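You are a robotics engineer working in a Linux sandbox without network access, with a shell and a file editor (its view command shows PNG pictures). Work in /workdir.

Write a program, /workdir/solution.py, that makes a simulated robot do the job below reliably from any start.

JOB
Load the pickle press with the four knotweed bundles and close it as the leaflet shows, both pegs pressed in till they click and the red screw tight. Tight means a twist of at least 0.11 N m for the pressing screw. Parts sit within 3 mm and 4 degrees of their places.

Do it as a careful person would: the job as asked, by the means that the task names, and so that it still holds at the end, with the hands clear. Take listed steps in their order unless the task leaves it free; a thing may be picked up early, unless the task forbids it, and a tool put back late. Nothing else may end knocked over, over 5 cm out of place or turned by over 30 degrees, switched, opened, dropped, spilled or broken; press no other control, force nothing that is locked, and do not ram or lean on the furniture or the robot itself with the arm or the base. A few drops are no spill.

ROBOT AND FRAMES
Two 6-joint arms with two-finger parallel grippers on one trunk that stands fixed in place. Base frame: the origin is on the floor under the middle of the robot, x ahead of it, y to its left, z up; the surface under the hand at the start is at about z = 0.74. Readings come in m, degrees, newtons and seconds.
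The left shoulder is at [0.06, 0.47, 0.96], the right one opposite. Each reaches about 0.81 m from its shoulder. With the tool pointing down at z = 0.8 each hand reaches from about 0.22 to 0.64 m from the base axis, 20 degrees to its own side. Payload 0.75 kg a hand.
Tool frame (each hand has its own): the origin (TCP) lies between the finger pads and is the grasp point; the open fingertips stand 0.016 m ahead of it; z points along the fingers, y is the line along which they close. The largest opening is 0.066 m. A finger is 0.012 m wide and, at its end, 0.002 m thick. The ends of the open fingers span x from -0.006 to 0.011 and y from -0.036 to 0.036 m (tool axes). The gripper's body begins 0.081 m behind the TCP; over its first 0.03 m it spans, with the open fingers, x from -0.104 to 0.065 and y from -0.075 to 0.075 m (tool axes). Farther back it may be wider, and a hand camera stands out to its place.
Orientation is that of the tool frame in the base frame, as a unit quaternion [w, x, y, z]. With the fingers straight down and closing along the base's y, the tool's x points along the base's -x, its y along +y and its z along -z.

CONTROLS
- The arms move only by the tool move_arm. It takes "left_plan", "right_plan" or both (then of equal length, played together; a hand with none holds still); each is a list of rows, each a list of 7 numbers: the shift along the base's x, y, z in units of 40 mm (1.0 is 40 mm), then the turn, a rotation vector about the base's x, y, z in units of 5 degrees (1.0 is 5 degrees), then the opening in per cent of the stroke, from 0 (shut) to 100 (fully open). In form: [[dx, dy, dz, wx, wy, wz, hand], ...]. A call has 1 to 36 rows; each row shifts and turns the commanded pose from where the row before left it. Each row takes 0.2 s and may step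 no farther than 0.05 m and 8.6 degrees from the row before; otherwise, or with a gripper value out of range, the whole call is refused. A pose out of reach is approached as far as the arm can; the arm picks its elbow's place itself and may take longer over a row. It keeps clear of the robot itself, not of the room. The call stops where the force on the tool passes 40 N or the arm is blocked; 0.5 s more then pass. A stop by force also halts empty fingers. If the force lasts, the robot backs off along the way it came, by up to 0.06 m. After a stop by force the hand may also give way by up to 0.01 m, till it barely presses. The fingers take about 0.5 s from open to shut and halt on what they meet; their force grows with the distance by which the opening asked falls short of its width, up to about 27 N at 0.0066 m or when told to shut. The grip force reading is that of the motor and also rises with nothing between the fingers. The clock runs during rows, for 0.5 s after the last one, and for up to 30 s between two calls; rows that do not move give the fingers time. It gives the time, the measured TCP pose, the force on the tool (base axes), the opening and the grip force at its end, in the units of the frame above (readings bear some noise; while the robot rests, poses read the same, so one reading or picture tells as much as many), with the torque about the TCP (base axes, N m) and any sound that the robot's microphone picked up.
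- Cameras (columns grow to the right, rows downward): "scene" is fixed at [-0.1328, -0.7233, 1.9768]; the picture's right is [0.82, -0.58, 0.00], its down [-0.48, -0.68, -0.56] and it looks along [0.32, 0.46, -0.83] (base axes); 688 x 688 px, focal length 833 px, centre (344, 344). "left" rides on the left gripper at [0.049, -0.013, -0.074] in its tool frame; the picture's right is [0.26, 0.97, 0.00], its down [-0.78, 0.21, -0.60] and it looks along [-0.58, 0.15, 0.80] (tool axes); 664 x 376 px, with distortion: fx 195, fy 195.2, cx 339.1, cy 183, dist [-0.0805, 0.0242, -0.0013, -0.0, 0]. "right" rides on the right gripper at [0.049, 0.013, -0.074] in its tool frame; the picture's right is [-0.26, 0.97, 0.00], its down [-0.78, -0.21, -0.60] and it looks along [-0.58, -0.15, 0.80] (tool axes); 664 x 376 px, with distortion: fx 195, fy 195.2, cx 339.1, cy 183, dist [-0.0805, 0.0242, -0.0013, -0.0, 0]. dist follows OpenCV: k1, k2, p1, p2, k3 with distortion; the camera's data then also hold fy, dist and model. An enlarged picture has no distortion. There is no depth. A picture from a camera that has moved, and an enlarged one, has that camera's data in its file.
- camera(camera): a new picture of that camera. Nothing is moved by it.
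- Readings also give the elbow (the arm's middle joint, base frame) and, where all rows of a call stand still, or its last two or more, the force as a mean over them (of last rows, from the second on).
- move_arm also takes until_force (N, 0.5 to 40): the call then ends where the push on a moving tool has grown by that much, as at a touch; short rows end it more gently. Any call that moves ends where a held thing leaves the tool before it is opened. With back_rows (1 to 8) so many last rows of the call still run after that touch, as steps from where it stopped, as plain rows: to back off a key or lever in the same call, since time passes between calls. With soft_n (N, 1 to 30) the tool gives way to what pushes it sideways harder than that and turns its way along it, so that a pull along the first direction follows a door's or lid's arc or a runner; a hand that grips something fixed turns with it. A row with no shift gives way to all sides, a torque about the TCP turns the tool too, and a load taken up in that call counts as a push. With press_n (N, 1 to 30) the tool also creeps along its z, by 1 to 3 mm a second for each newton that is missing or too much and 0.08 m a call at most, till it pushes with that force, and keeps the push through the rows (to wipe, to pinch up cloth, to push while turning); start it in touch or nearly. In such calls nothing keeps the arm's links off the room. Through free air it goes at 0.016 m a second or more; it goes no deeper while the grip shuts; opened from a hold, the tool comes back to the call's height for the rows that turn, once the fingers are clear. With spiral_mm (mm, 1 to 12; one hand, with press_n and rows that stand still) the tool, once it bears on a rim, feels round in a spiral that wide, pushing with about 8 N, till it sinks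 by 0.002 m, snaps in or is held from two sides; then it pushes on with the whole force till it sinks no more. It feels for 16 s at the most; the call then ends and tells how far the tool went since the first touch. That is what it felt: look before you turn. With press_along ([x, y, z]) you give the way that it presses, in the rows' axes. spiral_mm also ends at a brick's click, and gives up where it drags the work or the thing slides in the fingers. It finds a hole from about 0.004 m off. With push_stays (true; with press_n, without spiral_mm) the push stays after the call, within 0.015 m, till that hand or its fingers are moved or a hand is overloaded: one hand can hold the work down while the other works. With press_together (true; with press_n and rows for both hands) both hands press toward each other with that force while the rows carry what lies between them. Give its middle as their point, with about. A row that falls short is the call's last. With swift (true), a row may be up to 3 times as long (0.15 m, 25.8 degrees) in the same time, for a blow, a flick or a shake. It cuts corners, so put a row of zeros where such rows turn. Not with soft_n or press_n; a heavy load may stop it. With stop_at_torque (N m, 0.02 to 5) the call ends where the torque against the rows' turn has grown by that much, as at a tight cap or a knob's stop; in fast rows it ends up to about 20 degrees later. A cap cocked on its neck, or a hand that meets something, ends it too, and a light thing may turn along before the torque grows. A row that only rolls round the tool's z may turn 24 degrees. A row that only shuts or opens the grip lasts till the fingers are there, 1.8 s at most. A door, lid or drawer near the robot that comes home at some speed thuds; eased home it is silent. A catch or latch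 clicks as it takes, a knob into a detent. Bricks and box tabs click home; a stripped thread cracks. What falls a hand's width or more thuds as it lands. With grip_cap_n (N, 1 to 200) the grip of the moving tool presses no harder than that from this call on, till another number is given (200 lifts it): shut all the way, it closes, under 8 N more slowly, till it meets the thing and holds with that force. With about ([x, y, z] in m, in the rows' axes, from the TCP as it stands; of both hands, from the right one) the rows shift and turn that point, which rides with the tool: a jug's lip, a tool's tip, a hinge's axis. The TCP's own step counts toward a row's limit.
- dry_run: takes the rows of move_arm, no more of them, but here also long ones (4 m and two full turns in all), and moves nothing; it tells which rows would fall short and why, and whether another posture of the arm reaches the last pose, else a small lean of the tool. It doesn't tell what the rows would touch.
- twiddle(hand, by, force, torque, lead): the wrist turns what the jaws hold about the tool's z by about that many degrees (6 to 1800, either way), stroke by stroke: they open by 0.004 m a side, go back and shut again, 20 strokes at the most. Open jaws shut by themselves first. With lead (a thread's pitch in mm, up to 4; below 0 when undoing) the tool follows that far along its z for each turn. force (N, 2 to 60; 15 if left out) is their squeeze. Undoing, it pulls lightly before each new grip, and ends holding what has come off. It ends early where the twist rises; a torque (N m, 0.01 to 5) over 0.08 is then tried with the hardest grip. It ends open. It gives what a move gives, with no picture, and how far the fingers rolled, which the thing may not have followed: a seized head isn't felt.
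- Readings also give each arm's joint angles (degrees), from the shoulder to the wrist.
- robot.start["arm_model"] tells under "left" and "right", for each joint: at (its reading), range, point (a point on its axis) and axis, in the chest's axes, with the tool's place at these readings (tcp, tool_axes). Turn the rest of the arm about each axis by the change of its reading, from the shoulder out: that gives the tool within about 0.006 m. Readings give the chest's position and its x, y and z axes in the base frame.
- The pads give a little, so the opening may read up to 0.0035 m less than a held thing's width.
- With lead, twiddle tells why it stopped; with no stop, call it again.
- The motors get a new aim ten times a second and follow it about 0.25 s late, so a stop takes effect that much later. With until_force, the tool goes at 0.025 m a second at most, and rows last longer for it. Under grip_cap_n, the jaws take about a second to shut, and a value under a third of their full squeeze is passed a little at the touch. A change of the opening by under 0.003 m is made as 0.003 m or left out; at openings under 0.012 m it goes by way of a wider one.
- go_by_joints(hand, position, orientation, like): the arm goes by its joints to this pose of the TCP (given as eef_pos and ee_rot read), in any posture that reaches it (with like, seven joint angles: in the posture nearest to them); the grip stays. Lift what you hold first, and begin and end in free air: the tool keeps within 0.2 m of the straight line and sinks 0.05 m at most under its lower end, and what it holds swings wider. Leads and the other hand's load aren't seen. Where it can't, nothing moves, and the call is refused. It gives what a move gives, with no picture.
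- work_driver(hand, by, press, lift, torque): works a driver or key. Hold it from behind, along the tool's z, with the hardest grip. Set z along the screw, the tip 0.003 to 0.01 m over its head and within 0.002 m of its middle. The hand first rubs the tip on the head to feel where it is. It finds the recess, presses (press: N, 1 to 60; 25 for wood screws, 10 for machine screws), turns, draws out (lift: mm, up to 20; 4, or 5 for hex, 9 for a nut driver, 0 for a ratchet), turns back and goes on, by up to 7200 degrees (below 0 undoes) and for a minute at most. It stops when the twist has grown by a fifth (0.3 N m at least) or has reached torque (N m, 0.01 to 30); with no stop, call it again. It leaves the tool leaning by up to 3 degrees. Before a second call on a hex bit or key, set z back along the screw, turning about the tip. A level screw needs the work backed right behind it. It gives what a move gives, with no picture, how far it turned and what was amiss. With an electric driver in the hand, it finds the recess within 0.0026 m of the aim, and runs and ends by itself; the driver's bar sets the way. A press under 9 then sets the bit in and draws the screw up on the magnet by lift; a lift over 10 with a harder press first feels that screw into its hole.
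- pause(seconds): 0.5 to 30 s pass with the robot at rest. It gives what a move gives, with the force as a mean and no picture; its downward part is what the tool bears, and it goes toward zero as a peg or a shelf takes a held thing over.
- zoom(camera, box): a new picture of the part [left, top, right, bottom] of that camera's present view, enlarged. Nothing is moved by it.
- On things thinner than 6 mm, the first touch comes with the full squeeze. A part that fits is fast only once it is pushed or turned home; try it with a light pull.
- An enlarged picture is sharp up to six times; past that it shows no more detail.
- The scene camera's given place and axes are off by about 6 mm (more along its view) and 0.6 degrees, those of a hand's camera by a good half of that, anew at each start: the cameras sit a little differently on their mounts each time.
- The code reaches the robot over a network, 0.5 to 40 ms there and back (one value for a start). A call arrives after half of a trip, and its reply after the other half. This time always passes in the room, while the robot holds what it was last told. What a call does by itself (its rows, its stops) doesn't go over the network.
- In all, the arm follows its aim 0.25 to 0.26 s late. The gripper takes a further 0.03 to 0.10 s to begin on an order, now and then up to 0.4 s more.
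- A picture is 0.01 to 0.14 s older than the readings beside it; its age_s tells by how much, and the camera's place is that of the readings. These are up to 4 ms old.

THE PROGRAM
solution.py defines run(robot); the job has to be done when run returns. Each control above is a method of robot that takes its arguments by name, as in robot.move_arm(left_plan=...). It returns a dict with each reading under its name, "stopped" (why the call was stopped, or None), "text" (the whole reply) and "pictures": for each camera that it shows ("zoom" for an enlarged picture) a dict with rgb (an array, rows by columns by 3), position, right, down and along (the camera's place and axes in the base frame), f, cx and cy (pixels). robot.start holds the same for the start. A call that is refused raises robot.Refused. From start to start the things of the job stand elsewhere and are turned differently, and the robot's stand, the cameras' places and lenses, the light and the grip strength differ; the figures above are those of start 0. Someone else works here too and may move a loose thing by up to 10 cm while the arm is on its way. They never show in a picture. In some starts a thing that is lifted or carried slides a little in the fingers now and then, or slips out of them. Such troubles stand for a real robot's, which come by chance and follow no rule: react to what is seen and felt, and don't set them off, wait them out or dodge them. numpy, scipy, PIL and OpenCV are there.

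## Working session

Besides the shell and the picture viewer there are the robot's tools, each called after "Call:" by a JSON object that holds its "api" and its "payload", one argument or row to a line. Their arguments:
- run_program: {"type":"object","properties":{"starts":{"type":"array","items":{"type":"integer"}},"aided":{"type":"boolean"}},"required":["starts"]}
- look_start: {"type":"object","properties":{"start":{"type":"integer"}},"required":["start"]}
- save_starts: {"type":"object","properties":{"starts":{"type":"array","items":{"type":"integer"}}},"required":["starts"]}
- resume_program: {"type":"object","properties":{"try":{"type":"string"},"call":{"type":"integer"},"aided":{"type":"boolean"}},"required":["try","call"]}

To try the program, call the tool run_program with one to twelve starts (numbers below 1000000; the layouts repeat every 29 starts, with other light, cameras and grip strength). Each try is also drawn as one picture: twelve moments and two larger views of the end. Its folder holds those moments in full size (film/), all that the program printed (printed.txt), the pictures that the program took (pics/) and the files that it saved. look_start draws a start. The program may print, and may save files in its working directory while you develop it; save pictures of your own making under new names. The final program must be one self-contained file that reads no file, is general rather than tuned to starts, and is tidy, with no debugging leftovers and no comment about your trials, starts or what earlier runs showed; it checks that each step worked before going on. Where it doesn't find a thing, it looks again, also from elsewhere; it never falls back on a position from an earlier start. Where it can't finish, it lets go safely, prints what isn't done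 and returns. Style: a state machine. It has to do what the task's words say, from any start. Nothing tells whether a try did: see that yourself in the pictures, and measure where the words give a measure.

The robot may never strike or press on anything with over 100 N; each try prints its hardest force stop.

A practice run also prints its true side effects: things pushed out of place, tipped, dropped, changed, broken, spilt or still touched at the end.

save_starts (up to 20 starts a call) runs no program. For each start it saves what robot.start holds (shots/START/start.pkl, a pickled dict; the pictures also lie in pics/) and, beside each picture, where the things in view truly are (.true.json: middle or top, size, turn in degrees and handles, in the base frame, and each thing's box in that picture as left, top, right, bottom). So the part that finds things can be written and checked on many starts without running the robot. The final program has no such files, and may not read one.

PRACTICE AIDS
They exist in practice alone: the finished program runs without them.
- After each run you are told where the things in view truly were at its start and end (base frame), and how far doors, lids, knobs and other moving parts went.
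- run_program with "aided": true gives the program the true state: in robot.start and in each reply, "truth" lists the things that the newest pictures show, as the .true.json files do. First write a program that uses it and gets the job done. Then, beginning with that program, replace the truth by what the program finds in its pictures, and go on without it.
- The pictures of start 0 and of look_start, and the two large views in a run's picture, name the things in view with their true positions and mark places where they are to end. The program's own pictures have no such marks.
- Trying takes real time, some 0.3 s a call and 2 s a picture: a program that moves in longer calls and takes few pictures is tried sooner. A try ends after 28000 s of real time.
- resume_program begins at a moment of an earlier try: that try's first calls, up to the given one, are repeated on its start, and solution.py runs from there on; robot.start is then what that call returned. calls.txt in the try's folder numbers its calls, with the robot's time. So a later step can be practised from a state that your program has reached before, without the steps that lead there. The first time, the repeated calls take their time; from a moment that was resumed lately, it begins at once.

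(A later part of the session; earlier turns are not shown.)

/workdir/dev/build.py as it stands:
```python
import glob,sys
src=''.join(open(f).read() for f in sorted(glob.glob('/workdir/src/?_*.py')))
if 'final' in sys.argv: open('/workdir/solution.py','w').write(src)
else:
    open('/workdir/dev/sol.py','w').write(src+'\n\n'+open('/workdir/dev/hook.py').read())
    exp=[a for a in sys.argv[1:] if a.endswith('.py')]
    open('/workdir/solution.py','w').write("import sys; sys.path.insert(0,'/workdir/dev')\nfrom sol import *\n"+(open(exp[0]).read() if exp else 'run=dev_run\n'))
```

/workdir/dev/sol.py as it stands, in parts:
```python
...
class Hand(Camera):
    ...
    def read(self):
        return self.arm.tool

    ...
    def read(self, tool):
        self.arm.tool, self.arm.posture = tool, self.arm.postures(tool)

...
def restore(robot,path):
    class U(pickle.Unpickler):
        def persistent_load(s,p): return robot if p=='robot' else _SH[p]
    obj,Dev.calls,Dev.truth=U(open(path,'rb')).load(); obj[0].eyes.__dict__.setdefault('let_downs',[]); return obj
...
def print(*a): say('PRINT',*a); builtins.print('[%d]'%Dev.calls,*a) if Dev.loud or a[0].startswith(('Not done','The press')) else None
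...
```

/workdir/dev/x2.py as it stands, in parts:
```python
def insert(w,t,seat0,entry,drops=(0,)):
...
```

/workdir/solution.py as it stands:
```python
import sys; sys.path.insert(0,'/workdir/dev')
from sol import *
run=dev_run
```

```bash
cd /workdir; sed -n 1,330p src/i_job.py
```

```text
# ---------------------------------------------------------------- the job

class Seat:
    """A place in the tub's frame (mm), with the poses in which a part may be brought there.

    entry: how far over the seat the part first meets the press
    drops, rolls, aside: from what heights, how far tipped about its y and how far off in x it is let go
    tipping: how much it matters there that the fingers close on the level
    """

    def __init__(self, x, z, entry, yaws=(0, 180), drops=(0,), rolls=(0,), aside=0, tipping=0):
        self.at, self.entry, self.tipping = shift(x, 0, z), entry, tipping
        ways = list(product(rolls, drops, yaws))
        self.poses = np.array([shift(x + aside, 0, z + drop) @ spin(Y, roll) @ spin(UP, yaw)
                               for roll, drop, yaw in ways])
        self.surcharges = np.array([0.15 * (drop - drops[0]) + 0.4 * abs(roll) for roll, drop, _ in ways])

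    def goals(self, tub, lift=None):
        return Goals(tub.pose @ self.poses, lift or self.entry + 25, self.surcharges, self.tipping)


ALL_ROUND = range(0, 360, 15)
GRID_SEAT = Seat(0, 4, 62, drops=(3,))
BUNDLE_SEATS = ([Seat(60 * side, 21.7, 58, drops=(11,), rolls=(-6, 6, 0), aside=-2.7 * side) for side in (1, -1)]
                + [Seat(23 * side, 21.7, 58, drops=(18, 21), tipping=20) for side in (1, -1)])
PLATE_SEAT = Seat(0, 35.4, 31, drops=(3,))
RIM_SEAT = Seat(0, 60.5, 5.5)
PEG_SEATS = [Seat(x, 78, 15.8, ALL_ROUND) for x in (LUG, -LUG)]
SCREW_SEAT = Seat(0, 108.5, 17.6, ALL_ROUND)
WING_GRASPS = [Grasp((0, 0, 0.6), 7, 56, 66, yaw) for yaw in (90, -90)]
COVERS = (GRID, PLATE, LID)
THREAD_PITCH = 4 * MM
TIGHT = 0.17


class State(Enum):
    SURVEY = "find the parts"
    TUB = "stand the tub within easy reach"
    GRID = "put the grid into the tub"
    BUNDLES = "lay the four bundles on the grid"
    PLATE = "put the plate on the bundles"
    LID = "put the lid on"
    PEGS = "press both pegs in till they click"
    SCREW = "put the screw into the lid"
    TIGHTEN = "tighten the screw"
    CLEAR = "take the hands away"
    DONE = "nothing"


LOADING = (State.GRID, State.BUNDLES, State.PLATE, State.LID)


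class PressJob(Worker):
    """Each state's handler does one piece of work and returns the next state, or raises a Setback.

    A part counts as fitted once it has the tub as its carrier.
    """

    PATIENCE = 16
    MOST_STEPS = 150
    MOST_STRAIGHTENINGS = 9

    def __init__(self, robot):
        self.tub, self.lid = Thing("tub", TUB), Thing("lid", LID)
        self.grid, self.plate, self.screw = Thing("grid", GRID), Thing("plate", PLATE), Thing("screw", SCREW)
        self.bundles = [Thing("bundle", BUNDLE) for _ in BUNDLE_SEATS]
        self.pegs = [Thing("peg", PEG) for _ in PEG_SEATS]
        super().__init__(robot, [
            Thing("leaflet", LEAFLET), Thing("press board", PRESS_BOARD), Thing("bundle board", BUNDLE_BOARD),
            self.tub, self.lid, self.grid, self.plate, self.screw, *self.bundles, *self.pegs])
        self.calibrated, self.clicked, self.straightenings = set(), set(), 0
        self.site, self.pending, self.moved_aside = None, State.GRID, set()
        self.handlers = {
            State.SURVEY: self.survey, State.TUB: self.place_tub, State.GRID: self.fit_grid,
            State.BUNDLES: self.fit_bundle, State.PLATE: self.fit_plate, State.LID: self.fit_lid,
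            State.PEGS: self.fit_peg, State.SCREW: self.fit_screw, State.TIGHTEN: self.tighten,
            State.CLEAR: self.clear}

    def run(self):
        state, setbacks = State.SURVEY, 0
        for _ in range(self.MOST_STEPS):
            if state is State.DONE or setbacks >= self.PATIENCE:
                break
            try:
                if setbacks:
                    self.recover()
                if state not in (State.SURVEY, State.CLEAR):
                    self.find()
                if self.tub_is_ill_placed(state):
                    self.pending, state = state, State.TUB
                state, setbacks = self.handlers[state](), 0
            except (Setback, self.robot.Refused, np.linalg.LinAlgError) as trouble:
                print(f"Trying to {state.value}: {trouble}")
                setbacks += 1
                self.fumbles += not isinstance(trouble, Slide)
        if state is State.DONE:
            print("The press is loaded and closed, both pegs have clicked and the screw is tight.")
        else:
            self.give_up(self.pending if state is State.TUB else state)

    def tub_is_ill_placed(self, state):
        """Whether the tub has strayed from its site while it is loaded, or stands where the screw can't be turned."""
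        if state in LOADING:
            distance, angle = gap(self.site, self.tub.pose)
            return distance > 0.025 or angle > 12
        return state in (State.SCREW, State.TIGHTEN) and np.isinf(self.turning_efforts(self.tub.pose[None], 0)[0])

    def recover(self):
        """Get clear after a setback, in which the tub may have been nudged."""
        if self.tub.known and self.tub.carrier is None:
            self.map.loosen(self.tub, spread((4, 4, 0), (0, 0, 2.5)))
        for hand in self.hands:
            if hand not in self.parked:
                self.map.loosen(hand, spread(2 * min(self.fumbles, 4), 0.3 * min(self.fumbles, 4)))
                with suppress(Setback):
                    self.retreat(hand)
                    if hand.load:
                        self.uncover_tub(hand)
                    elif self.fumbles > 1:
                        self.park(hand)

    def uncover_tub(self, hand):
        """Take a load out from over the tub, where it is in the cameras' way."""
        tub = self.tub.pose if self.tub.known else self.tub.last_seen
        if hand.load is not self.tub and norm((hand.load.pose - tub)[:2, 3]) < 0.14:
            homeward = unit((hand.arm.shoulder - hand.pose[:3, 3]) * [1, 1, 0])
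            self.travel(hand, moved(hand.pose, 0.02 * UP + 0.14 * homeward))

    def give_up(self, state):
        """Set down what is held, at a free place if one can be had, and take the hands away."""
        for hand in self.hands:
            for way in (self.put_aside, self.put_aside, self.put_aside, self.put_down_here, self.park, self.park):
                with suppress(Setback, self.robot.Refused):
                    if bool(hand.load) != (way == self.park):
                        way(hand)
        states = list(State)
        print("Not done: " + "; ".join(left.value for left in states[states.index(state):-2]))

    # -- steps common to all parts

    def loose(self, things):
        """Those things that are not fitted yet; if one of them is in a hand or in the tub, just that one."""
        things = [thing for thing in things if thing.carrier is not self.tub]
        return [thing for thing in things if thing.carrier or self.over_tub(thing)][:1] or things

    def over_tub(self, thing):
        return (abs(self.in_tub(thing)[:2, 3]) < [0.11, 0.054]).all()

    def in_tub(self, thing):
        return inverse(self.tub.pose) @ thing.pose

    def vacant(self, seats, things):
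        return [seat for seat in seats
                if not any(thing.carrier is self.tub and gap(thing.local, seat.at)[0] < 12 * MM for thing in things)]

    def easiest(self, things, seat):
        """The thing that is most easily brought to a seat."""
        def cost(thing):
            planner = Planner(self.room(thing), self.hands, GRASPS[thing.shape])
            takes = planner.takes(thing)
            return min(planner.direct(takes, puts).cost, 12 + takes.min())

        if len(things) == 1:
            return things[0]
        puts = Planner(self.room(), self.hands, GRASPS[things[0].shape]).puts(seat.goals(self.tub))
        return min(things, key=cost)

    def over(self, hand, goal, height):
        """The tool pose that holds the load some mm over a pose in the tub's frame."""
        return self.tub.pose @ raised(goal, height) @ inverse(hand.load.local)

    def post_watcher(self, hand, tool):
        """Bring the other hand to where it sees the tub, and the load with the tool at a pose. Returns that hand."""
        watcher, at = self.other(hand), tool @ hand.load.local
        obstacles = hand.obstacles(tool)
        middle = (at[:3, 3] + apply(self.tub.pose, RIM_SEAT.at[:3, 3]) / 2) / 1.5
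        tools, costs = self.posts(watcher, middle, Room(self.room_for(watcher).obstacles + obstacles + hand.burden(tool)))
        if len(tools) == 0:
            return None
        rays = unit(at[:3, 3] - (tools @ watcher.mount)[:, :3, 3])
        merits = (self.eyes.shares(watcher, tools, hand.load, at, obstacles)
                  + 1.5 * self.eyes.shares(watcher, tools, self.tub, self.tub.pose)
                  + np.minimum(norm(np.cross(rays, unit(at[:3, 3] - (tool @ hand.mount)[:3, 3]))), 0.85)
                  + 0.4 * np.minimum(abs(rays @ tool[:3, 1]), 0.5))
        self.travel(watcher, tools[(merits - costs + self.whims(len(costs))).argmax()])
        self.look(watcher, self.tub)
        return watcher

    def see_tub(self, camera):
        """Bring a camera into step with the tub, by its rim and by the grid while that is in sight."""
        bare = self.grid.carrier is self.tub and sum(bundle.carrier is self.tub for bundle in self.bundles) < 2
        return any([self.eyes.observe(camera, self.tub), bare and self.eyes.observe(camera, self.grid, firm=True)])

    def sight(self, hand, watcher=None, hole=None):
        """Measure the load against the tub, or against a hole in it, with both hands' cameras."""
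        def sees_tub(camera):
            if hole is not None:
                return self.eyes.pinpoint(camera, self.tub, apply(self.tub.pose, hole))
            return thing is self.lid or self.see_tub(camera)

        thing = hand.load
        load_seen, tub_seen = [self.see_load(hand, hand)], []
        if watcher:
            tub_seen.append(sees_tub(watcher))
            load_seen.append(self.see_load(watcher, hand))
        tub_seen.append(sees_tub(hand))
        if not any(load_seen) or thing.shape in COVERS and not (load_seen[-1] or self.fumbles > 2):
            raise Setback(f"the {thing.name} is not to be made out in the fingers")
        if not any(tub_seen) and not (thing.shape in COVERS and self.fumbles > 0):
            raise Setback("the tub is not to be seen")

    def hover(self, hand, watcher, goal, height, tolerance, hole=None):
        """Hold the load lined up (within a tolerance, mm) some mm over a pose in the tub's frame."""
        thing = hand.load
        marks = thing.shape.bounds if hole is None else np.array([thing.shape.points[:, 2].min() * UP, 0 * UP])
        for attempt in range(7):
            level = height + (0 if attempt else 9)
            self.settle(hand, self.over(hand, goal, level + 14), self.over(hand, goal, level), tries=min(2 + attempt, 4))
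            self.sight(hand, watcher, hole)
            distance, angle = gap(inverse(hand.grasp.tool), thing.local)
            if distance > 5 * MM or angle > 7:
                raise Slide(f"the {thing.name} has slid in the fingers")
            misses = (apply(self.in_tub(thing), marks) - apply(goal, marks)) / MM - level * UP
            if (attempt or tolerance > 2) and abs(misses * [1, 1, 0.3]).max() < tolerance * (0.85 + 0.15 * attempt):
                return
        raise Setback(f"the {thing.name} could not be lined up")

    def bring(self, thing, seat, margin, tolerance, hole=None):
        """Fetch a thing and hold it a margin (mm) short of entering at its seat.

        Returns the hand, the watching hand if there is one, and the pose aimed at in the tub's frame.
        """
        plan = self.fetch(thing, seat.goals(self.tub))
        hand, goal = plan.hand, seat.poses[plan.choice]
        height = seat.entry + margin - (goal[2, 3] - seat.at[2, 3]) / MM
        watcher = self.post_watcher(hand, self.over(hand, goal, height))
        if not watcher:
            self.park(self.other(hand))
        if thing.shape not in COVERS or not watcher:
            self.face(hand, self.tub, self.over(hand, goal, height + 20))
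            self.look(hand, self.tub)
        self.travel(hand, self.over(hand, goal, height + 25))
        self.map.loosen(thing, spread((1.5, 0.1, 1.5), (0.3, 2, 0.3), hand.pose))
        self.hover(hand, watcher, goal, height, tolerance, hole)
        return hand, watcher, goal

    def enter_tub(self, hand, goal, heights, give=5.5):
        """Lower the load into the tub through some heights over its goal; the hand may trail by give (all mm)."""
        if self.lower(hand, self.over(hand, goal, 0), heights, give) > heights[-1] + give:
            self.line(hand, raised(hand.pose, 15))
            raise Setback(f"the {hand.load.name} caught on the tub")

    def sits(self, thing, cameras, seat, within):
        """Look at a part at its seat, and count it as fitted if it is within (mm, degrees) of it. Tells which."""
        local = self.in_tub(thing)
        flat = moved(spin(UP, yaw_of(local)), np.r_[local[:2, 3], seat.at[2, 3]])
        self.map.enter(thing, self.tub.pose @ flat, spread((1.5, 1.5, 0.5), (0.7, 0.7, 1.5)), self.tub, self.tub)
        self.map.loosen(self.tub, spread((1, 1, 0), (0, 0, 0.6)))
        seen = any([self.see_tub(camera) and self.eyes.observe(camera, thing) for camera in cameras if camera])
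        distance, angle = min((gap(thing.local, seat.at @ spin(UP, yaw)) for yaw in (0, 180)), key=lambda off: off[1])
        if not (seen and distance < within[0] * MM and angle < within[1]):
            self.map.enter(thing, thing.pose, spread(1, 1), beside=thing)
        return thing.carrier is self.tub

    def review(self, thing, hand, watcher, seat, within):
        """Make sure that a part that was just let go sits in its place."""
        self.face(hand, thing, hand.pose, 1.0)
        if not self.sits(thing, (hand, watcher), seat, within):
            raise Setback(f"the {thing.name} does not sit in its place")

    def lay(self, hand, watcher, goal):
        """Let the load go at a pose in the tub's frame, just over its seat, so that nothing is dragged along."""
        marks = hand.load.shape.bounds
        for _ in range(3):
            self.settle(hand, self.over(hand, goal, 8), self.over(hand, goal, 0), within=0.8 * MM, tries=3)
            self.map.loosen(self.tub, spread((0.5, 0.5, 0), (0, 0, 0.3)))
            self.sight(hand, watcher)
            misses = (apply(self.in_tub(hand.load), marks) - apply(goal, marks)) / MM
            if abs(misses.mean(0) * [1, 1, 0.4]).max() < 0.8 and abs(misses[:, :2]).max() < 1.8:
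                break
        else:
            if norm(misses.mean(0)[:2]) > 2.3 and self.fumbles < 3:
                raise Setback(f"the {hand.load.name} does not come to its place")
        self.let_go(hand)

    def fit_flat(self, thing, seat):
        """Put the grid or the plate into the tub."""
        hand, watcher, goal = self.bring(thing, seat, 11, 1.1)
        self.enter_tub(hand, goal, seat.entry - np.array([3, 9, 17]), 2.9)
        self.see_load(hand, hand)
        if angle_between(self.in_tub(thing)[:3, 2], UP) > 5:
            raise Setback(f"the {thing.name} is askew")
        self.enter_tub(hand, goal, [height for height in (32, 18, 6) if height < seat.entry - 17])
        self.sight(hand, watcher)
        self.lay(hand, watcher, goal)
        self.review(thing, hand, watcher, seat, (4.5, 3.5))

    # -- states

    def survey(self):
        for hand in self.hands:
            if hand not in self.calibrated:
                if not hand.calibrate() and self.fumbles < 4:
                    self.line(hand, moved(hand.pose, 0.025 * X))
                    raise Setback(f"the {hand.name} camera could not make out its fingers")
                self.calibrated.add(hand)
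        self.find()
        return State.TUB

    def turning_efforts(self, sites, spare):
        """How awkward it would be to turn the screw with the tub at each of some sites, or a spare bit (m) farther."""
        wings = sites[:, None] @ [SCREW_SEAT.at @ spin(UP, yaw) @ WING_GRASPS[0].tool for yaw in (0, 120, 240)]
        return np.min([strain(hand, moved(wings, spare * unit((wings[..., :3, 3] - hand.arm.shoulder) * [1, 1, 0])), 50)
                       for hand in self.hands], (0, 2))

    def efforts(self, sites):
        """How awkward the rest of the job would be with the tub at each of some sites."""
        home = pose(at=TABLE * UP)
        bundles = [bundle for bundle in self.bundles if bundle.carrier is not self.tub]
        steps = [(self.grid, GRID_SEAT), *zip(bundles, self.vacant(BUNDLE_SEATS, self.bundles)),
                 (self.plate, PLATE_SEAT), (self.lid, RIM_SEAT), *zip(self.pegs, PEG_SEATS), (self.screw, SCREW_SEAT)]
        steps = [(thing, seat) for thing, seat in steps if thing.carrier is not self.tub and thing in self.things]
        total = np.minimum(2 * self.turning_efforts(sites, 0.015), 200)
        for thing, seat in steps:
            press = Room([(TUB, home)] + [(GRID, home @ GRID_SEAT.at)] * (thing.shape is BUNDLE))
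            planner = Planner(press, self.hands, GRASPS[thing.shape])
            takes = np.minimum(Planner(self.room(thing), self.hands, planner.grasps).takes(thing), 8)
            goals = seat.poses[::2] if thing.shape.period == 360 else seat.poses[-2:]
```

```bash
cd /workdir; sed -n '331,$p' src/i_job.py
```

```text
            fits = np.array([planner.misfits[g] + planner.place_cost(home @ goals[0], g) if np.isfinite(misfit)
                             else np.inf for g, misfit in enumerate(planner.misfits)])
            usable = np.isfinite(fits)
            tools = sites[:, None, None] @ goals[:, None] @ planner.tools[usable]
            costs = [strain(hand, tools, seat.entry + 25) + (fits + take)[usable] for hand, take in zip(self.hands, takes)]
            total += np.minimum(np.min(costs, (0, 2, 3)), 30)
        return total

    def place_tub(self):
        """Choose the tub's site. Things that lie there are moved aside first, one at a time."""
        tub = self.tub
        movable = [thing for thing in self.things if thing.shape in GRASPS and thing.carrier is None
                   and thing is not tub and thing not in self.moved_aside]
        sites = self.stages(tub, range(-104, 81, 26), range(-90, 91, 30), 18, movable)
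        sites = np.vstack([tub.pose[None], sites[:len(sites) // 2]])
        footprints = apply(sites, TUB.skin)
        gaps = np.array([Room([(thing.shape, thing.pose)]).leeway(footprints) for thing in movable]
                        + [self.room(tub, *movable).leeway(footprints)])
        in_the_way = gaps[:-1] < ELBOW_ROOM
        in_the_way[:, 0] = False
        efforts = self.efforts(sites) + 10 * np.exp(-gaps[-1] / (25 * MM))
        efforts += np.where(in_the_way, 8, 7 * np.exp(-gaps[:-1] / (25 * MM))).sum(0)
        best, extra = efforts.argmin(), efforts - efforts.min()
        bearable = 6 + 3 * self.fumbles ** 2 + 8 * (self.grid.carrier is tub)
        if tub.carrier is None and extra[0] >= bearable and in_the_way[:, best].any():
            self.move_aside(movable[in_the_way[:, best].argmax()], sites[best])
            return State.TUB
        if tub.carrier is not None or extra[0] >= bearable:
            free = 1 + np.flatnonzero(~in_the_way[:, 1:].any(0))
            sites = np.vstack([sites[free], sites[free] @ spin(UP, 180)])
            plan = self.fetch(tub, Goals(sites, surcharges=np.tile(extra[free], 2)))
            self.set_down(plan.hand, sites[plan.choice])
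            self.face(plan.hand, tub, plan.hand.pose)
            self.look(plan.hand, tub)
        self.site = tub.pose
        return self.pending

    def move_aside(self, thing, site):
        """Take a thing away from the tub's site to where it will be handy."""
        stages = self.stages(thing)
        gaps = Room([(TUB, site)]).leeway(apply(stages, thing.shape.skin))
        if not (gaps > 0.035).any():
            self.moved_aside.add(thing)
            raise Setback(f"there is no other place for the {thing.name}")
        stages, gaps = stages[gaps > 0.035], gaps[gaps > 0.035]
        plan = self.fetch(thing, Goals(stages, surcharges=20 * abs(gaps - 0.08)))
        self.set_down(plan.hand, stages[plan.choice])
        self.moved_aside.add(thing)

    def fit_grid(self):
        self.fit_flat(self.grid, GRID_SEAT)
        return State.BUNDLES

    def fit_bundle(self):
        seats, bundles = self.vacant(BUNDLE_SEATS, self.bundles), self.loose(self.bundles)
        if not seats:
            settled = self.straightenings > self.MOST_STRAIGHTENINGS or self.bundles_lie_right()
            return State.PLATE if settled else State.BUNDLES
        bundle = self.easiest(bundles, seats[0])
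        if bundle.carrier is None and self.over_tub(bundle):
            hand = self.inspect(self.tub, [bundle, bundle])
            self.map.loosen(bundle, spread((2, 2, 1), 2))
            self.look(hand, bundle)
            seat = min(seats, key=lambda seat: gap(seat.at, self.in_tub(bundle))[0])
            if (abs((self.in_tub(bundle) - seat.at)[:3, 3]) < np.array([9, 12, 5]) * MM).all():
                if not self.sits(bundle, [hand], seat, self.bundle_tolerance()):
                    self.straighten(bundle, seat)
                return State.BUNDLES
        hand, watcher, goal = self.bring(bundle, seats[0], 7, 2.5)
        self.enter_tub(hand, goal, (38, 22, 8))
        self.lay_bundle(hand, watcher, goal, seats[0])
        return State.BUNDLES

    def lay_bundle(self, hand, watcher, goal, seat):
        """Let a bundle go over its bay, allowing for how the lower fingertip shoves it aside as it falls past."""
        bundle, half = hand.load, hand.grasp.freed / 2
        self.sight(hand, watcher)
        tips = apply(inverse(self.tub.pose) @ hand.pose, np.array([[0, -half, 16 * MM], [0, half, 16 * MM]]))
        beside = tips[tips[:, 2].argmin(), 0] - self.in_tub(bundle)[0, 3]
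        tipped = np.ptp(tips[:, 2]) > 0.7 * half
        allowance = np.sign(beside) * np.clip(14.7 * MM - abs(beside), 1.7 * MM * tipped, 3.4 * MM)
        self.lay(hand, watcher, moved(goal, (seat.at[0, 3] + allowance - goal[0, 3]) * X))
        self.review(bundle, hand, watcher, seat, self.bundle_tolerance())

    def bundle_tolerance(self):
        """How far (mm, degrees) a bundle may seem to lie off: less while it is easy to get at and little was tried."""
        hemmed_in = sum(self.over_tub(bundle) for bundle in self.bundles) > 2
        return np.add((1.7, 2.1), 0.5 * hemmed_in + 0.08 * self.straightenings)

    def bundles_lie_right(self):
        """Look over all four bundles. Those that are off their places count as loose again."""
        hand = self.inspect(self.tub, self.bundles)
        seats = [min(BUNDLE_SEATS, key=lambda seat: gap(seat.at, bundle.local)[0]) for bundle in self.bundles]
        within = self.bundle_tolerance() + 0.2
        self.straightenings += 0.5
        return all([self.sits(bundle, [hand], seat, within) for bundle, seat in zip(self.bundles, seats)])

    def straighten(self, bundle, seat):
        """Set right a bundle that lies in its bay but off its place, or else take out its neighbour first."""
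        self.straightenings += 1
        if self.straightenings > self.MOST_STRAIGHTENINGS:
            print("A bundle lies in its bay but could not be brought quite to its place.")
            self.map.enter(bundle, bundle.pose, spread(0, 0), beside=bundle, carrier=self.tub)
            return
        planner, goals = Planner(self.room(bundle), self.hands, BAY_GRASPS), seat.goals(self.tub, 30)
        plan = planner.direct(3 * planner.takes(bundle), planner.puts(goals))
        if np.isinf(plan.cost):
            self.take_out_neighbour(bundle)
            return
        hand = plan.hand
        self.take(plan, bundle, 12)
        revised = self.onward(hand, goals)
        goal = seat.poses[(revised if np.isfinite(revised.cost) else plan).choice]
        self.lay_bundle(hand, self.post_watcher(hand, hand.pose), goal, seat)

    def take_out_neighbour(self, bundle):
        """Put aside a bundle that lies next to another in the tub, to make room for the fingers."""
        for other in self.bundles:
            if other is not bundle and self.over_tub(other) and gap(other.pose, bundle.pose)[0] < 55 * MM:
                plan = Planner(self.room(other), self.hands, BAY_GRASPS).handiest(other)
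                if np.isfinite(plan.cost):
                    self.take(plan, other, 70)
                    return self.put_aside(plan.hand)
        raise Setback("no hand can straighten the bundle")

    def fit_plate(self):
        self.fit_flat(self.plate, PLATE_SEAT)
        return State.LID

    def lid_is_down(self):
        """Whether all of the lid's lip has sunk into the tub."""
        local = self.in_tub(self.lid)
        highest = apply(local, block(79, 49, (0, 0)))[:, 2].max()
        return highest < RIM_SEAT.at[2, 3] + 2.7 * MM and angle_between(local[:3, 2], UP) < 1.6

    def fit_lid(self):
        tub, lid = self.tub, self.lid
        hand, watcher, goal = self.bring(lid, RIM_SEAT, 10, 1.3)
        self.line(hand, self.over(hand, goal, 5))
        hand.arm.feel(-hand.local[2, :3], 8, 4)
        self.check(hand)
        for _ in range(2):
            self.map.loosen(lid, spread(0.5, 1))
            self.sight(hand, watcher)
            if self.lid_is_down():
                break
        else:
            self.map.loosen(tub, spread((7, 7, 0), (0, 0, 3)))
            self.line(hand, raised(hand.pose, 30))
            raise Setback("the lid did not sink into the tub")
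        self.let_go(hand)
        self.map.loosen(lid, spread(1, 0.7))
        seen = [self.eyes.observe(camera, lid) for camera in (watcher, hand) if camera]
        if not (any(seen) and self.lid_is_down()):
            raise Setback("the lid does not sit in its place")
        level = moved(spin(UP, yaw_of(lid.pose @ inverse(goal))), np.r_[lid.pose[:2, 3], tub.pose[2, 3]])
        self.map.enter(tub, level, spread((1, 1, 1.5), 0.7), beside=lid)
        tub.shape = LIDDED_TUB
        self.things.remove(lid)
        return State.PEGS

    def plug(self, thing, seat):
        """Bring a peg or the screw to its hole and put its tip in. Returns what bring does."""
        hole = seat.at[:3, 3] + (seat.entry * MM + thing.shape.points[:, 2].min()) * UP
        hand, watcher, goal = self.bring(thing, seat, 5, 0.9, hole)
        for _ in range(3):
            heights = seat.entry - np.array([0, 3, 6, 9])
            if self.lower(hand, self.over(hand, goal, 0), heights) < seat.entry - 3.5:
                return hand, watcher, goal
            self.hover(hand, watcher, goal, seat.entry + 5, 0.9, hole)
        raise Setback(f"the {thing.name} did not find its hole")

    def push_till_click(self, hand, target):
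        """Push straight down over a tool pose, harder and harder and with a wiggle. Tells whether a click was heard."""
        arm = hand.arm
        arm.heard = ""
        for force in range(6, 28, 3):
            forces = 3.5 * (force > 10) * np.array([X, Y, -X, -Y, 0 * X]) - force * UP
            there = moved(target, (hand.pose[2, 3] - target[2, 3]) * UP)
            pushed = arm.push(hand.as_read(there), forces @ hand.local[:3, :3])
            clicked = "snap" in arm.heard or "click" in arm.heard
            if clicked or not pushed or hand.pose[2, 3] < target[2, 3] - 9 * MM:
                break
        arm.resync()
        self.check(hand)
        return clicked

    def make_sure_it_is_in(self, hand, watcher, seat):
        """Keep hold of a peg or the screw, and lift it off, unless it is seen to stand in its hole."""
        thing = hand.load
        self.map.loosen(thing, spread((2, 0.2, 2), (1, 8, 1), hand.pose))
        self.map.loosen(self.tub, spread((2, 2, 0), (0, 0, 1.5)))
        with suppress(Setback):
            self.sight(hand, watcher)
            local = self.in_tub(thing)
            if angle_between(local[:3, 2], UP) < 12 and local[2, 3] < seat.at[2, 3] + (seat.entry - 4) * MM:
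                return
        self.line(hand, raised(hand.pose, 25))
        raise Setback(f"the {thing.name} did not go into its hole")

    def stand_in_hole(self, thing, seat, hand, watcher):
        """Let go of a peg or the screw in its hole, and see that it stands there."""
        self.let_go(hand)
        local = self.in_tub(thing)
        upright = moved(spin(UP, yaw_of(local)), np.r_[seat.at[:2, 3], local[2, 3]])
        self.map.enter(thing, self.tub.pose @ upright, spread((0.7, 0.7, 2.5), 2.5), beside=self.tub, carrier=self.tub)
        self.map.loosen(self.tub, spread((3, 3, 0), (0, 0, 2)))
        seen = [self.eyes.observe(camera, self.tub) and self.eyes.observe(camera, thing)
                for camera in (watcher, hand) if camera]
        return any(seen) and gap(thing.local, seat.at)[0] < 12 * MM

    def press_peg(self, peg):
        """Press a peg that stands in its hole home with the fingertips."""
        hand, tips = self.touch(peg, self.tub, fingertip_grasps(PEG, range(-24, 25, 12), np.eye(4)))
        clicked = self.push_till_click(hand, raised(tips, -5))
        depth = tips[2, 3] - hand.pose[2, 3]
        self.line(hand, raised(hand.pose, 45))
        peg.local = moved(peg.local, -depth * UP)
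        self.map.loosen(peg, spread((0.5, 0.5, 2), 1))
        self.map.loosen(self.tub, spread((3, 3, 0), (0, 0, 2)))
        self.look(hand, self.tub)
        if not clicked and not (self.eyes.observe(hand, peg) and peg.local[2, 3] < PEG_SEATS[0].at[2, 3] + 2 * MM):
            raise Setback("the peg did not click")
        self.clicked.add(peg)

    def fit_peg(self):
        standing = [peg for peg in self.pegs if peg.carrier is self.tub and peg not in self.clicked]
        seats = self.vacant(PEG_SEATS, self.pegs)
        if standing:
            self.press_peg(standing[0])
        elif seats:
            peg = self.easiest(self.loose(self.pegs), seats[0])
            hand, watcher, goal = self.plug(peg, seats[0])
            if self.push_till_click(hand, self.over(hand, goal, 0)):
                self.clicked.add(peg)
            else:
                self.make_sure_it_is_in(hand, watcher, seats[0])
            if not self.stand_in_hole(peg, seats[0], hand, watcher) and peg not in self.clicked:
                self.map.forget(peg)
                raise Setback("the peg does not stand in its hole")
        return State.PEGS if standing or seats else State.SCREW

    def fit_screw(self):
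        hand, watcher, goal = self.plug(self.screw, SCREW_SEAT)
        if self.lower(hand, self.over(hand, goal, 0), (5, 2, -1, -4, -7), (6, 5, 4, 4, 4)) > 5:
            raise Setback("the screw stuck in its hole")
        hand.arm.resync()
        if not self.stand_in_hole(self.screw, SCREW_SEAT, hand, watcher):
            self.map.forget(self.screw)
            raise Setback("the screw does not stand in its hole")
        return State.TIGHTEN

    def screw_axis(self):
        return self.tub.pose @ moved(spin(UP, yaw_of(self.screw.local)), self.screw.local[2, 3] * UP)

    def tighten(self):
        """Turn the screw by its wings, half a turn at a time, till it holds against the twist."""
        tub, screw = self.tub, self.screw
        options = [(strain(hand, self.screw_axis() @ grasp.tool, 50), hand, grasp.tool) for hand in self.hands
                   for grasp in WING_GRASPS
                   if -166 < hand.arm.postures(hand.as_read(self.screw_axis() @ grasp.tool))[5] < 16]
        if not options:
            raise Setback("no hand reaches the screw from above")
        _, hand, wings = min(options, key=lambda option: option[0])
        arm = hand.arm
        self.park(self.other(hand))
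        self.retreat(hand)
        arm.grip(Arm.OPEN)
        self.face(hand, tub, raised(self.screw_axis() @ wings, 50))
        self.look(hand, tub)
        self.travel(hand, raised(self.screw_axis() @ wings, 42))
        self.look(hand, tub)
        self.map.loosen(screw, spread((0.3, 0.3, 1), (0.5, 0.5, 3)))
        if not self.eyes.observe(hand, screw):
            raise Setback("the screw is not to be made out")
        self.settle(hand, raised(self.screw_axis() @ wings, 36), raised(self.screw_axis() @ wings, 21))
        push = 2 * MM
        for _ in range(14):
            self.line(hand, self.screw_axis() @ wings)
            if abs(arm.grip(0) - 55.5 * MM) > 3 * MM:
                arm.grip(Arm.OPEN)
                raise Setback("the fingers did not close on the screw's wings")
            start, before = arm.posture[5], tub.pose
            held = inverse(hand.pose) @ screw.pose
            degrees = min(180, 140 - start)
            tight = arm.twist(arm.commanded @ shift(x=2.6), degrees, THREAD_PITCH * degrees / 360 + push, TIGHT)
            at = hand.pose @ held
            arm.grip(Arm.OPEN)
            self.map.loosen(tub, spread((2, 2, 0), (0, 0, 5)))
            self.look(hand, tub)
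            along = (yaw_of(before) - yaw_of(tub.pose) + 180) % 360 - 180
            sunk = THREAD_PITCH * (arm.posture[5] - start - along) / 360
            screw.local = moved(spin(UP, yaw_of(inverse(tub.pose) @ at)), (screw.local[2, 3] - sunk) * UP)
            self.map.loosen(screw, spread((0.3, 0.3, 1), (0.5, 0.5, 2)))
            self.eyes.observe(hand, screw)
            if tight and screw.local[2, 3] < SCREW_SEAT.at[2, 3] - 7 * MM:
                self.line(hand, raised(hand.pose, 45))
                return State.CLEAR
            push = min(push + 4 * MM * (along > 5), 10 * MM)
            wings = wings if arm.posture[5] < 16 else spin(UP, 180) @ wings
            self.check(hand, arm.follow([arm.postures(hand.as_read(raised(self.screw_axis() @ wings, 3)))]))
        raise Setback("the screw does not get tight")

    def clear(self):
        for hand in self.hands:
            self.park(hand)
        return State.DONE


def run(robot):
    PressJob(robot).run()
```

```bash
cd /workdir; grep -n "nan" runs/063_start75/dev.txt | cut -c1-200 | head; grep -l "surp nan" runs/0[4-6]*/dev.txt; n=$(grep -n "nan" runs/063_start75/dev.txt | head -1 | cut -d: -f1); sed -n "$((n-25)),$((n+12))p" runs/063_start75/dev.txt | cut -c1-190
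```

```text
1022:[726 970]  measure left bundle span 4/5 match 0.69 mk 0.81 shown 0.74 surp nan [-0.2  0.1 -0.4  0.2  1.2 -0.2] err [ 2.2 -5.9 -7.3] yaw 1.0
runs/063_start75/dev.txt
[709 950] travel left [0.4  0.06 0.81] q [-47.  43.  77. -16.  42. -30.] bias [13.4 -2.5 -0.2 -4.3  5.6  7.7]
[710 952] settle left lag [ 1.3 -0.6  2. ] trim [0. 0. 0. 0. 0. 0.]
[711 952]  measure left bundle span 4/4 match 0.93 mk 0.94 shown 0.98 surp 1.4 [-0.2 -0.8 -1.8  2.7  0.6  0.4] err [ 7.3 -7.7 -7. ] yaw 2.1
[713 956] settle left lag [ 0.7 -0.5  0. ] trim [ 0.1  0.2  0.  -0.4 -0.   0.6]
[714 958] line left [403.7  43.6 771.5] lag [-0.8 -0.5  0. ] F [-4.2  5.5  3.5] w 31.3
[715 958]  measure left bundle span 4/4 match 0.93 mk 0.94 shown 0.89 surp 1.1 [-0.1 -0.4 -0.8  1.8  0.9  0.3] err [ 7.  -7.2 -6. ] yaw 1.7
[716 960] grip left 0.0 -> 26.2 21.0
[717 961] line left [402.5  43.9 779.9] lag [ 2.4 -1.3  4.5] F [ 0.6 -0.3 -4.7] w 26.2
[718 961]  measure left bundle span 4/7 match 0.81 mk 0.81 shown 0.77 surp 1.2 [-0.2 -0.8 -0.8 -0.8  1.2 -0.1] err [ 7.5 -6.3 -6.4] yaw 1.1
[718 961] inhand left True [ 1.2 -0.4  1.3 -5.5  0.3 -0.4]
[718 961] TOOK bundle left yaw lean roll 90 0 23 cost 9.1
[718 961] direct 1.0
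[719 966] travel right [ 0.41 -0.06  0.92] q [ 39.  51.  72.  40.  55. -74.] bias [  2.9  -1.1 -17.9  -4.   -2.5   3.1]
[720 966]  measure right tub span 21/3 match 0.94 mk 1.00 shown 0.81 surp 2.1 [-1.9 -1.3 -6.  -0.8 -0.3 -1.2] err [  3.8  -7.9 -11. ] yaw 1.0
[720 966] WATCHER right
[721 966]  measure left bundle span 4/5 match 0.47 mk 0.00 shown 0.81 surp 2.3 [ 1.5 -1.4 -3.   3.2  1.2  1.6] err [  5.2  -6.4 -11.2] yaw 2.2
[721 966]   refit bundle match 0.82 surp 0.3 [ 0.2 -0.4 -0.7 -0.5  0.6 -0.4] err [ 5.7 -6.4 -6.5] yaw 0.8
[721 966] inhand left True [-0.3 -0.1  0.7  0.2  0.7  0.1]
[722 966]  measure right tub span 4/1 match 0.92 mk 1.00 shown 0.80 surp 0.6 [-0.2  0.6 -0.8 -0.  -0.1 -0.1] err [ 4.6 -6.  -5.9] yaw 1.4
[723 966]  measure right bundle span 17/7 match 0.74 mk 0.71 shown 0.58 surp 1.1 [ 0.7 -1.3  3.9 -0.2 -0.8  1. ] err [ 6.3 -7.5 -2.6] yaw 1.9
[723 966]   refit bundle match 0.75 surp 1.1 [ 0.7 -1.3  3.8 -0.2 -0.8  1. ] err [ 6.3 -7.5 -2.7] yaw 1.9
[723 966] inhand right True [ 0.  -0.  -0.2  0.2 -0.4  0. ]
[724 966]  measure left tub span 5/3 match 0.88 mk 1.00 shown 0.25 surp 1.4 [-0.  -0.3 -1.8 -0.9  0.1  0.2] err [ 4.7 -6.7 -7. ] yaw 1.7
[724 966] SIGHT bundle [-63.4  -2.5  32.5] yaw 2.0 tilt 6.8 TRUE [-63.9  -3.2  33. ] yaw 2 tilt 0
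[725 970] settle left lag [ 0.2 -0.7 -0.1] trim [ 0.1  0.2  0.  -0.4 -0.   0.6]
[726 970]  measure left bundle span 4/5 match 0.69 mk 0.81 shown 0.74 surp nan [-0.2  0.1 -0.4  0.2  1.2 -0.2] err [ 2.2 -5.9 -7.3] yaw 1.0
[726 970]   UNSEEN left bundle
[726 970] inhand left False [-0.3  0.   0.5  0.3 -0.4  0. ]
[727 970]  measure right tub span 4/1 match 0.96 mk 1.00 shown 0.80 surp 0.5 [-0.   0.1 -0.4  0.  -0.1 -0.1] err [ 4.6 -6.7 -5.6] yaw 1.4
[728 970]  measure right bundle span 6/6 match 0.80 mk 0.86 shown 0.65 surp 2.2 [ 3.4 -1.7  1.9 -0.   0.1  0.6] err [ 5.7 -6.5 -5.1] yaw 1.8
[728 970] inhand right True [-0.7  0.2  0.5  0.2 -0.6  0. ]
[729 970]  measure left tub span 4/2 match 0.86 mk 1.00 shown 0.25 surp 1.6 [-0.4  1.1 -2.  -0.3  0.1  0.1] err [ 4.1 -5.8 -7.2] yaw 1.6
[729 970]   refit tub match 0.86 surp 1.6 [-0.4  1.1 -2.  -0.3  0.1  0.1] err [ 4.1 -5.8 -7.2] yaw 1.6
[729 970] SIGHT bundle [-60.3  -3.   34. ] yaw -0.1 tilt 0.4 TRUE [-60.9  -4.1  35. ] yaw 0 tilt 7
[731 976] settle left lag [0.3 0.1 0.5] trim [ 0.2  0.1  0.1 -0.   0.2  0.3]
[732 976]  measure left bundle span 4/4 match 0.84 mk 0.94 shown 0.77 surp 0.5 [-0.4  0.1  0.4 -0.4  0.7 -0.3] err [ 5.7 -5.6 -5.1] yaw 1.2
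[732 976] inhand left True [-0.5  0.1  0.7  0.4 -0.5 -0.1]
[733 976]  measure right tub span 4/1 match 0.97 mk 1.00 shown 0.79 surp 0.5 [-0.  -0.1 -0.4  0.  -0.  -0.1] err [ 4.4 -6.9 -5.6] yaw 1.5
```

```bash
cd /workdir; python3 dev/build.py; cat > dev/t40.py <<'E'
import sys,glob
sys.path.insert(0,'/workdir/dev')
from sol import *
from builtins import print
for run in sys.argv[1:]:
  for f in sorted(glob.glob('/workdir/runs/%s/ck_*.pkl'%run),key=lambda f:int(f.split('_')[-1][:-4])):
    job,st=restore(None,f); P=job.map.covariance; w,v=np.linalg.eigh(P)
    items=list(job.map.slots); k=np.argsort(-abs(v[:,0]))[:3]
    orth=max(abs(t.local[:3,:3]@t.local[:3,:3].T-np.eye(3)).max() for t in items if t.local is not None)
    print(f.split('/')[-1],'min %.2e max %.2e'%(w[0],w[-1]),[(items[i//6].name,i%6) for i in k],'orth %.1e'%orth)
E
python3 dev/t40.py 063_start75 063_start62
```

```text
ck_SURVEY_2.pkl min 0.00e+00 max 3.73e-03 [('leaflet', np.int64(0)), ('scene', np.int64(0)), ('scene', np.int64(2))] orth 0.0e+00
ck_TUB_33.pkl min 6.03e-08 max 7.64e-03 [('scene', np.int64(3)), ('scene', np.int64(1)), ('scene', np.int64(2))] orth 6.7e-16
ck_GRID_62.pkl min 6.30e-08 max 7.64e-03 [('scene', np.int64(3)), ('scene', np.int64(1)), ('scene', np.int64(2))] orth 1.1e-15
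ck_GRID_109.pkl min 5.99e-08 max 7.64e-03 [('grid', np.int64(1)), ('grid', np.int64(0)), ('grid', np.int64(2))] orth 2.0e-15
ck_GRID_132.pkl min 6.75e-08 max 7.64e-03 [('scene', np.int64(3)), ('scene', np.int64(1)), ('scene', np.int64(2))] orth 1.8e-15
ck_GRID_161.pkl min 5.88e-08 max 7.64e-03 [('grid', np.int64(1)), ('grid', np.int64(2)), ('grid', np.int64(0))] orth 1.6e-15
ck_GRID_211.pkl min 5.98e-08 max 7.64e-03 [('grid', np.int64(1)), ('grid', np.int64(2)), ('grid', np.int64(0))] orth 1.9e-15
ck_GRID_237.pkl min 5.60e-08 max 7.64e-03 [('grid', np.int64(1)), ('grid', np.int64(2)), ('grid', np.int64(0))] orth 2.2e-15
ck_BUNDLES_297.pkl min 1.28e-08 max 7.64e-03 [('tub', np.int64(0)), ('grid', np.int64(1)), ('tub', np.int64(2))] orth 2.4e-15
ck_BUNDLES_351.pkl min 1.48e-08 max 7.64e-03 [('tub', np.int64(1)), ('left', np.int64(1)), ('grid', np.int64(0))] orth 3.8e-15
ck_BUNDLES_414.pkl min 1.97e-08 max 7.64e-03 [('grid', np.int64(1)), ('grid', np.int64(2)), ('grid', np.int64(0))] orth 9.1e-15
ck_BUNDLES_422.pkl min 1.88e-08 max 7.64e-03 [('grid', np.int64(1)), ('grid', np.int64(2)), ('grid', np.int64(0))] orth 7.3e-15
ck_BUNDLES_469.pkl min 1.89e-08 max 7.64e-03 [('grid', np.int64(1)), ('grid', np.int64(2)), ('grid', np.int64(0))] orth 6.7e-15
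ck_BUNDLES_537.pkl min 1.89e-08 max 7.64e-03 [('grid', np.int64(1)), ('grid', np.int64(2)), ('grid', np.int64(0))] orth 1.0e-14
ck_BUNDLES_557.pkl min 1.89e-08 max 7.64e-03 [('grid', np.int64(1)), ('grid', np.int64(2)), ('grid', np.int64(0))] orth 9.8e-15
ck_BUNDLES_597.pkl min 1.89e-08 max 7.64e-03 [('grid', np.int64(1)), ('grid', np.int64(2)), ('grid', np.int64(0))] orth 7.5e-15
ck_BUNDLES_608.pkl min 1.95e-08 max 7.64e-03 [('grid', np.int64(1)), ('grid', np.int64(2)), ('grid', np.int64(0))] orth 1.2e-14
ck_BUNDLES_652.pkl min 1.95e-08 max 7.64e-03 [('grid', np.int64(1)), ('grid', np.int64(2)), ('grid', np.int64(0))] orth 8.4e-15
ck_BUNDLES_663.pkl min 1.95e-08 max 7.64e-03 [('grid', np.int64(1)), ('grid', np.int64(2)), ('grid', np.int64(0))] orth 8.4e-15
ck_BUNDLES_699.pkl min 1.95e-08 max 7.64e-03 [('grid', np.int64(1)), ('grid', np.int64(2)), ('grid', np.int64(0))] orth 9.1e-15
ck_BUNDLES_742.pkl min 1.95e-08 max 7.64e-03 [('grid', np.int64(1)), ('grid', np.int64(2)), ('grid', np.int64(0))] orth 7.8e-15
ck_BUNDLES_790.pkl min 1.95e-08 max 7.64e-03 [('grid', np.int64(1)), ('grid', np.int64(2)), ('grid', np.int64(0))] orth 7.1e-15
ck_BUNDLES_844.pkl min 1.95e-08 max 7.64e-03 [('grid', np.int64(1)), ('grid', np.int64(2)), ('grid', np.int64(0))] orth 7.3e-15
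ck_BUNDLES_899.pkl min 1.95e-08 max 7.64e-03 [('grid', np.int64(1)), ('grid', np.int64(2)), ('grid', np.int64(0))] orth 7.1e-15
ck_BUNDLES_954.pkl min 1.95e-08 max 7.64e-03 [('grid', np.int64(1)), ('grid', np.int64(2)), ('grid', np.int64(0))] orth 7.3e-15
ck_BUNDLES_1003.pkl min 1.95e-08 max 7.64e-03 [('grid', np.int64(1)), ('grid', np.int64(2)), ('grid', np.int64(0))] orth 8.0e-15
ck_PLATE_1014.pkl min 1.95e-08 max 7.64e-03 [('grid', np.int64(1)), ('grid', np.int64(2)), ('grid', np.int64(0))] orth 5.8e-15
ck_PLATE_1093.pkl min 1.95e-08 max 7.64e-03 [('grid', np.int64(1)), ('grid', np.int64(2)), ('grid', np.int64(0))] orth 6.0e-15
ck_LID_1150.pkl min 1.95e-08 max 7.64e-03 [('grid', np.int64(1)), ('grid', np.int64(2)), ('grid', np.int64(0))] orth 5.6e-15
ck_PEGS_1195.pkl min 1.95e-08 max 7.64e-03 [('grid', np.int64(1)), ('grid', np.int64(2)), ('grid', np.int64(0))] orth 1.2e-14
ck_PEGS_1292.pkl min 1.21e-08 max 1.62e-03 [('tub', np.int64(0)), ('peg', np.int64(1)), ('left', np.int64(0))] orth 1.3e-14
ck_PEGS_1306.pkl min 1.95e-08 max 2.02e-03 [('grid', np.int64(1)), ('grid', np.int64(2)), ('grid', np.int64(0))] orth 1.3e-14
ck_PEGS_1356.pkl min 1.69e-08 max 1.62e-03 [('tub', np.int64(2)), ('peg', np.int64(2)), ('right', np.int64(2))] orth 1.3e-14
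ck_SCREW_1356.pkl min 1.69e-08 max 1.62e-03 [('tub', np.int64(2)), ('peg', np.int64(2)), ('right', np.int64(2))] orth 1.3e-14
ck_TIGHTEN_1449.pkl min 1.92e-08 max 1.62e-03 [('tub', np.int64(0)), ('screw', np.int64(1)), ('right', np.int64(0))] orth 1.3e-14
ck_CLEAR_1510.pkl min 1.74e-08 max 1.62e-03 [('left', np.int64(1)), ('tub', np.int64(1)), ('screw', np.int64(0))] orth 1.3e-14
ck_SURVEY_2.pkl min 0.00e+00 max 3.73e-03 [('leaflet', np.int64(0)), ('scene', np.int64(0)), ('scene', np.int64(2))] orth 0.0e+00
ck_TUB_42.pkl min 5.17e-08 max 3.73e-03 [('scene', np.int64(4)), ('scene', np.int64(3)), ('scene', np.int64(0))] orth 7.8e-16
ck_GRID_72.pkl min 5.39e-08 max 3.73e-03 [('scene', np.int64(3)), ('scene', np.int64(4)), ('scene', np.int64(0))] orth 1.2e-15
ck_GRID_91.pkl min 5.76e-08 max 3.73e-03 [('scene', np.int64(4)), ('scene', np.int64(3)), ('scene', np.int64(0))] orth 1.4e-15
ck_BUNDLES_190.pkl min 2.37e-08 max 3.00e-03 [('right', np.int64(2)), ('tub', np.int64(2)), ('grid', np.int64(2))] orth 2.9e-15
ck_BUNDLES_262.pkl min 1.37e-08 max 3.00e-03 [('tub', np.int64(1)), ('tub', np.int64(0)), ('grid', np.int64(1))] orth 3.8e-15
ck_BUNDLES_323.pkl min 1.84e-08 max 3.00e-03 [('grid', np.int64(1)), ('grid', np.int64(2)), ('grid', np.int64(0))] orth 8.4e-15
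ck_BUNDLES_331.pkl min 1.80e-08 max 3.00e-03 [('grid', np.int64(1)), ('grid', np.int64(2)), ('grid', np.int64(0))] orth 4.9e-15
ck_BUNDLES_380.pkl min 1.81e-08 max 3.00e-03 [('grid', np.int64(1)), ('grid', np.int64(2)), ('grid', np.int64(0))] orth 5.3e-15
ck_BUNDLES_426.pkl min 1.81e-08 max 6.33e-04 [('grid', np.int64(1)), ('grid', np.int64(2)), ('grid', np.int64(0))] orth 6.4e-15
ck_PLATE_437.pkl min 1.86e-08 max 8.28e-04 [('grid', np.int64(1)), ('grid', np.int64(2)), ('grid', np.int64(0))] orth 6.7e-15
ck_LID_496.pkl min 1.86e-08 max 5.25e-04 [('grid', np.int64(1)), ('grid', np.int64(2)), ('grid', np.int64(0))] orth 7.1e-15
ck_PEGS_532.pkl min 1.86e-08 max 5.49e-04 [('grid', np.int64(1)), ('grid', np.int64(2)), ('grid', np.int64(0))] orth 8.3e-15
ck_PEGS_626.pkl min 1.15e-08 max 1.31e-03 [('tub', np.int64(0)), ('peg', np.int64(0)), ('right', np.int64(0))] orth 8.4e-15
ck_PEGS_712.pkl min 1.11e-08 max 1.32e-03 [('tub', np.int64(2)), ('tub', np.int64(0)), ('right', np.int64(2))] orth 8.5e-15
ck_SCREW_712.pkl min 1.11e-08 max 1.32e-03 [('tub', np.int64(2)), ('tub', np.int64(0)), ('right', np.int64(2))] orth 8.5e-15
ck_TIGHTEN_814.pkl min 1.86e-08 max 1.32e-03 [('grid', np.int64(1)), ('grid', np.int64(2)), ('grid', np.int64(0))] orth 8.4e-15
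ck_CLEAR_874.pkl min 1.76e-08 max 1.32e-03 [('left', np.int64(0)), ('tub', np.int64(0)), ('screw', np.int64(0))] orth 9.4e-15
```

```bash
cd /workdir; cp -r src dev/src_v9; awk 'length>120{print FILENAME":"FNR": "length}' src/*.py; python3 - <<'E'
import re,glob,ast,collections
src=''.join(open(f).read() for f in sorted(glob.glob('/workdir/src/?_*.py')))
t=ast.parse(src)
defs=set(); loads=collections.Counter()
for n in ast.walk(t):
    if isinstance(n,(ast.FunctionDef,ast.ClassDef)): defs.add(n.name)
    if isinstance(n,ast.Name):
        (defs.add(n.id) if isinstance(n.ctx,ast.Store) else loads.update([n.id]))
    if isinstance(n,ast.Attribute):
        (defs.add(n.attr) if isinstance(n.ctx,ast.Store) else loads.update([n.attr]))
    if isinstance(n,ast.alias): defs.add(n.asname or n.name)
print([d for d in defs if not loads[d]])
# unused args / locals
for f in ast.walk(t):
    if isinstance(f,ast.FunctionDef):
        used={n.id for n in ast.walk(f) if isinstance(n,ast.Name) and isinstance(n.ctx,ast.Load)}
        st={n.id for n in ast.walk(f) if isinstance(n,ast.Name) and isinstance(n.ctx,ast.Store)}|{a.arg for a in f.args.args}
        u=[x for x in st-used if x not in('self','_','cls')]
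        if u: print(f.name,u)
E
python3 -m pyflakes --version; python3 -m pycodestyle --version
```

```text
src/e_map.py:64: 121
src/f_eyes.py:49: 122
src/f_eyes.py:101: 126
src/f_eyes.py:234: 122
src/f_eyes.py:269: 121
src/f_eyes.py:277: 123
src/h_skills.py:201: 124
src/h_skills.py:205: 121
src/i_job.py:179: 122
src/i_job.py:220: 121
src/i_job.py:335: 123
['moment', '_']
track ['place']
mask ['view', 'held']
python3.13: No module named pyflakes
python3.13: No module named pycodestyle
```

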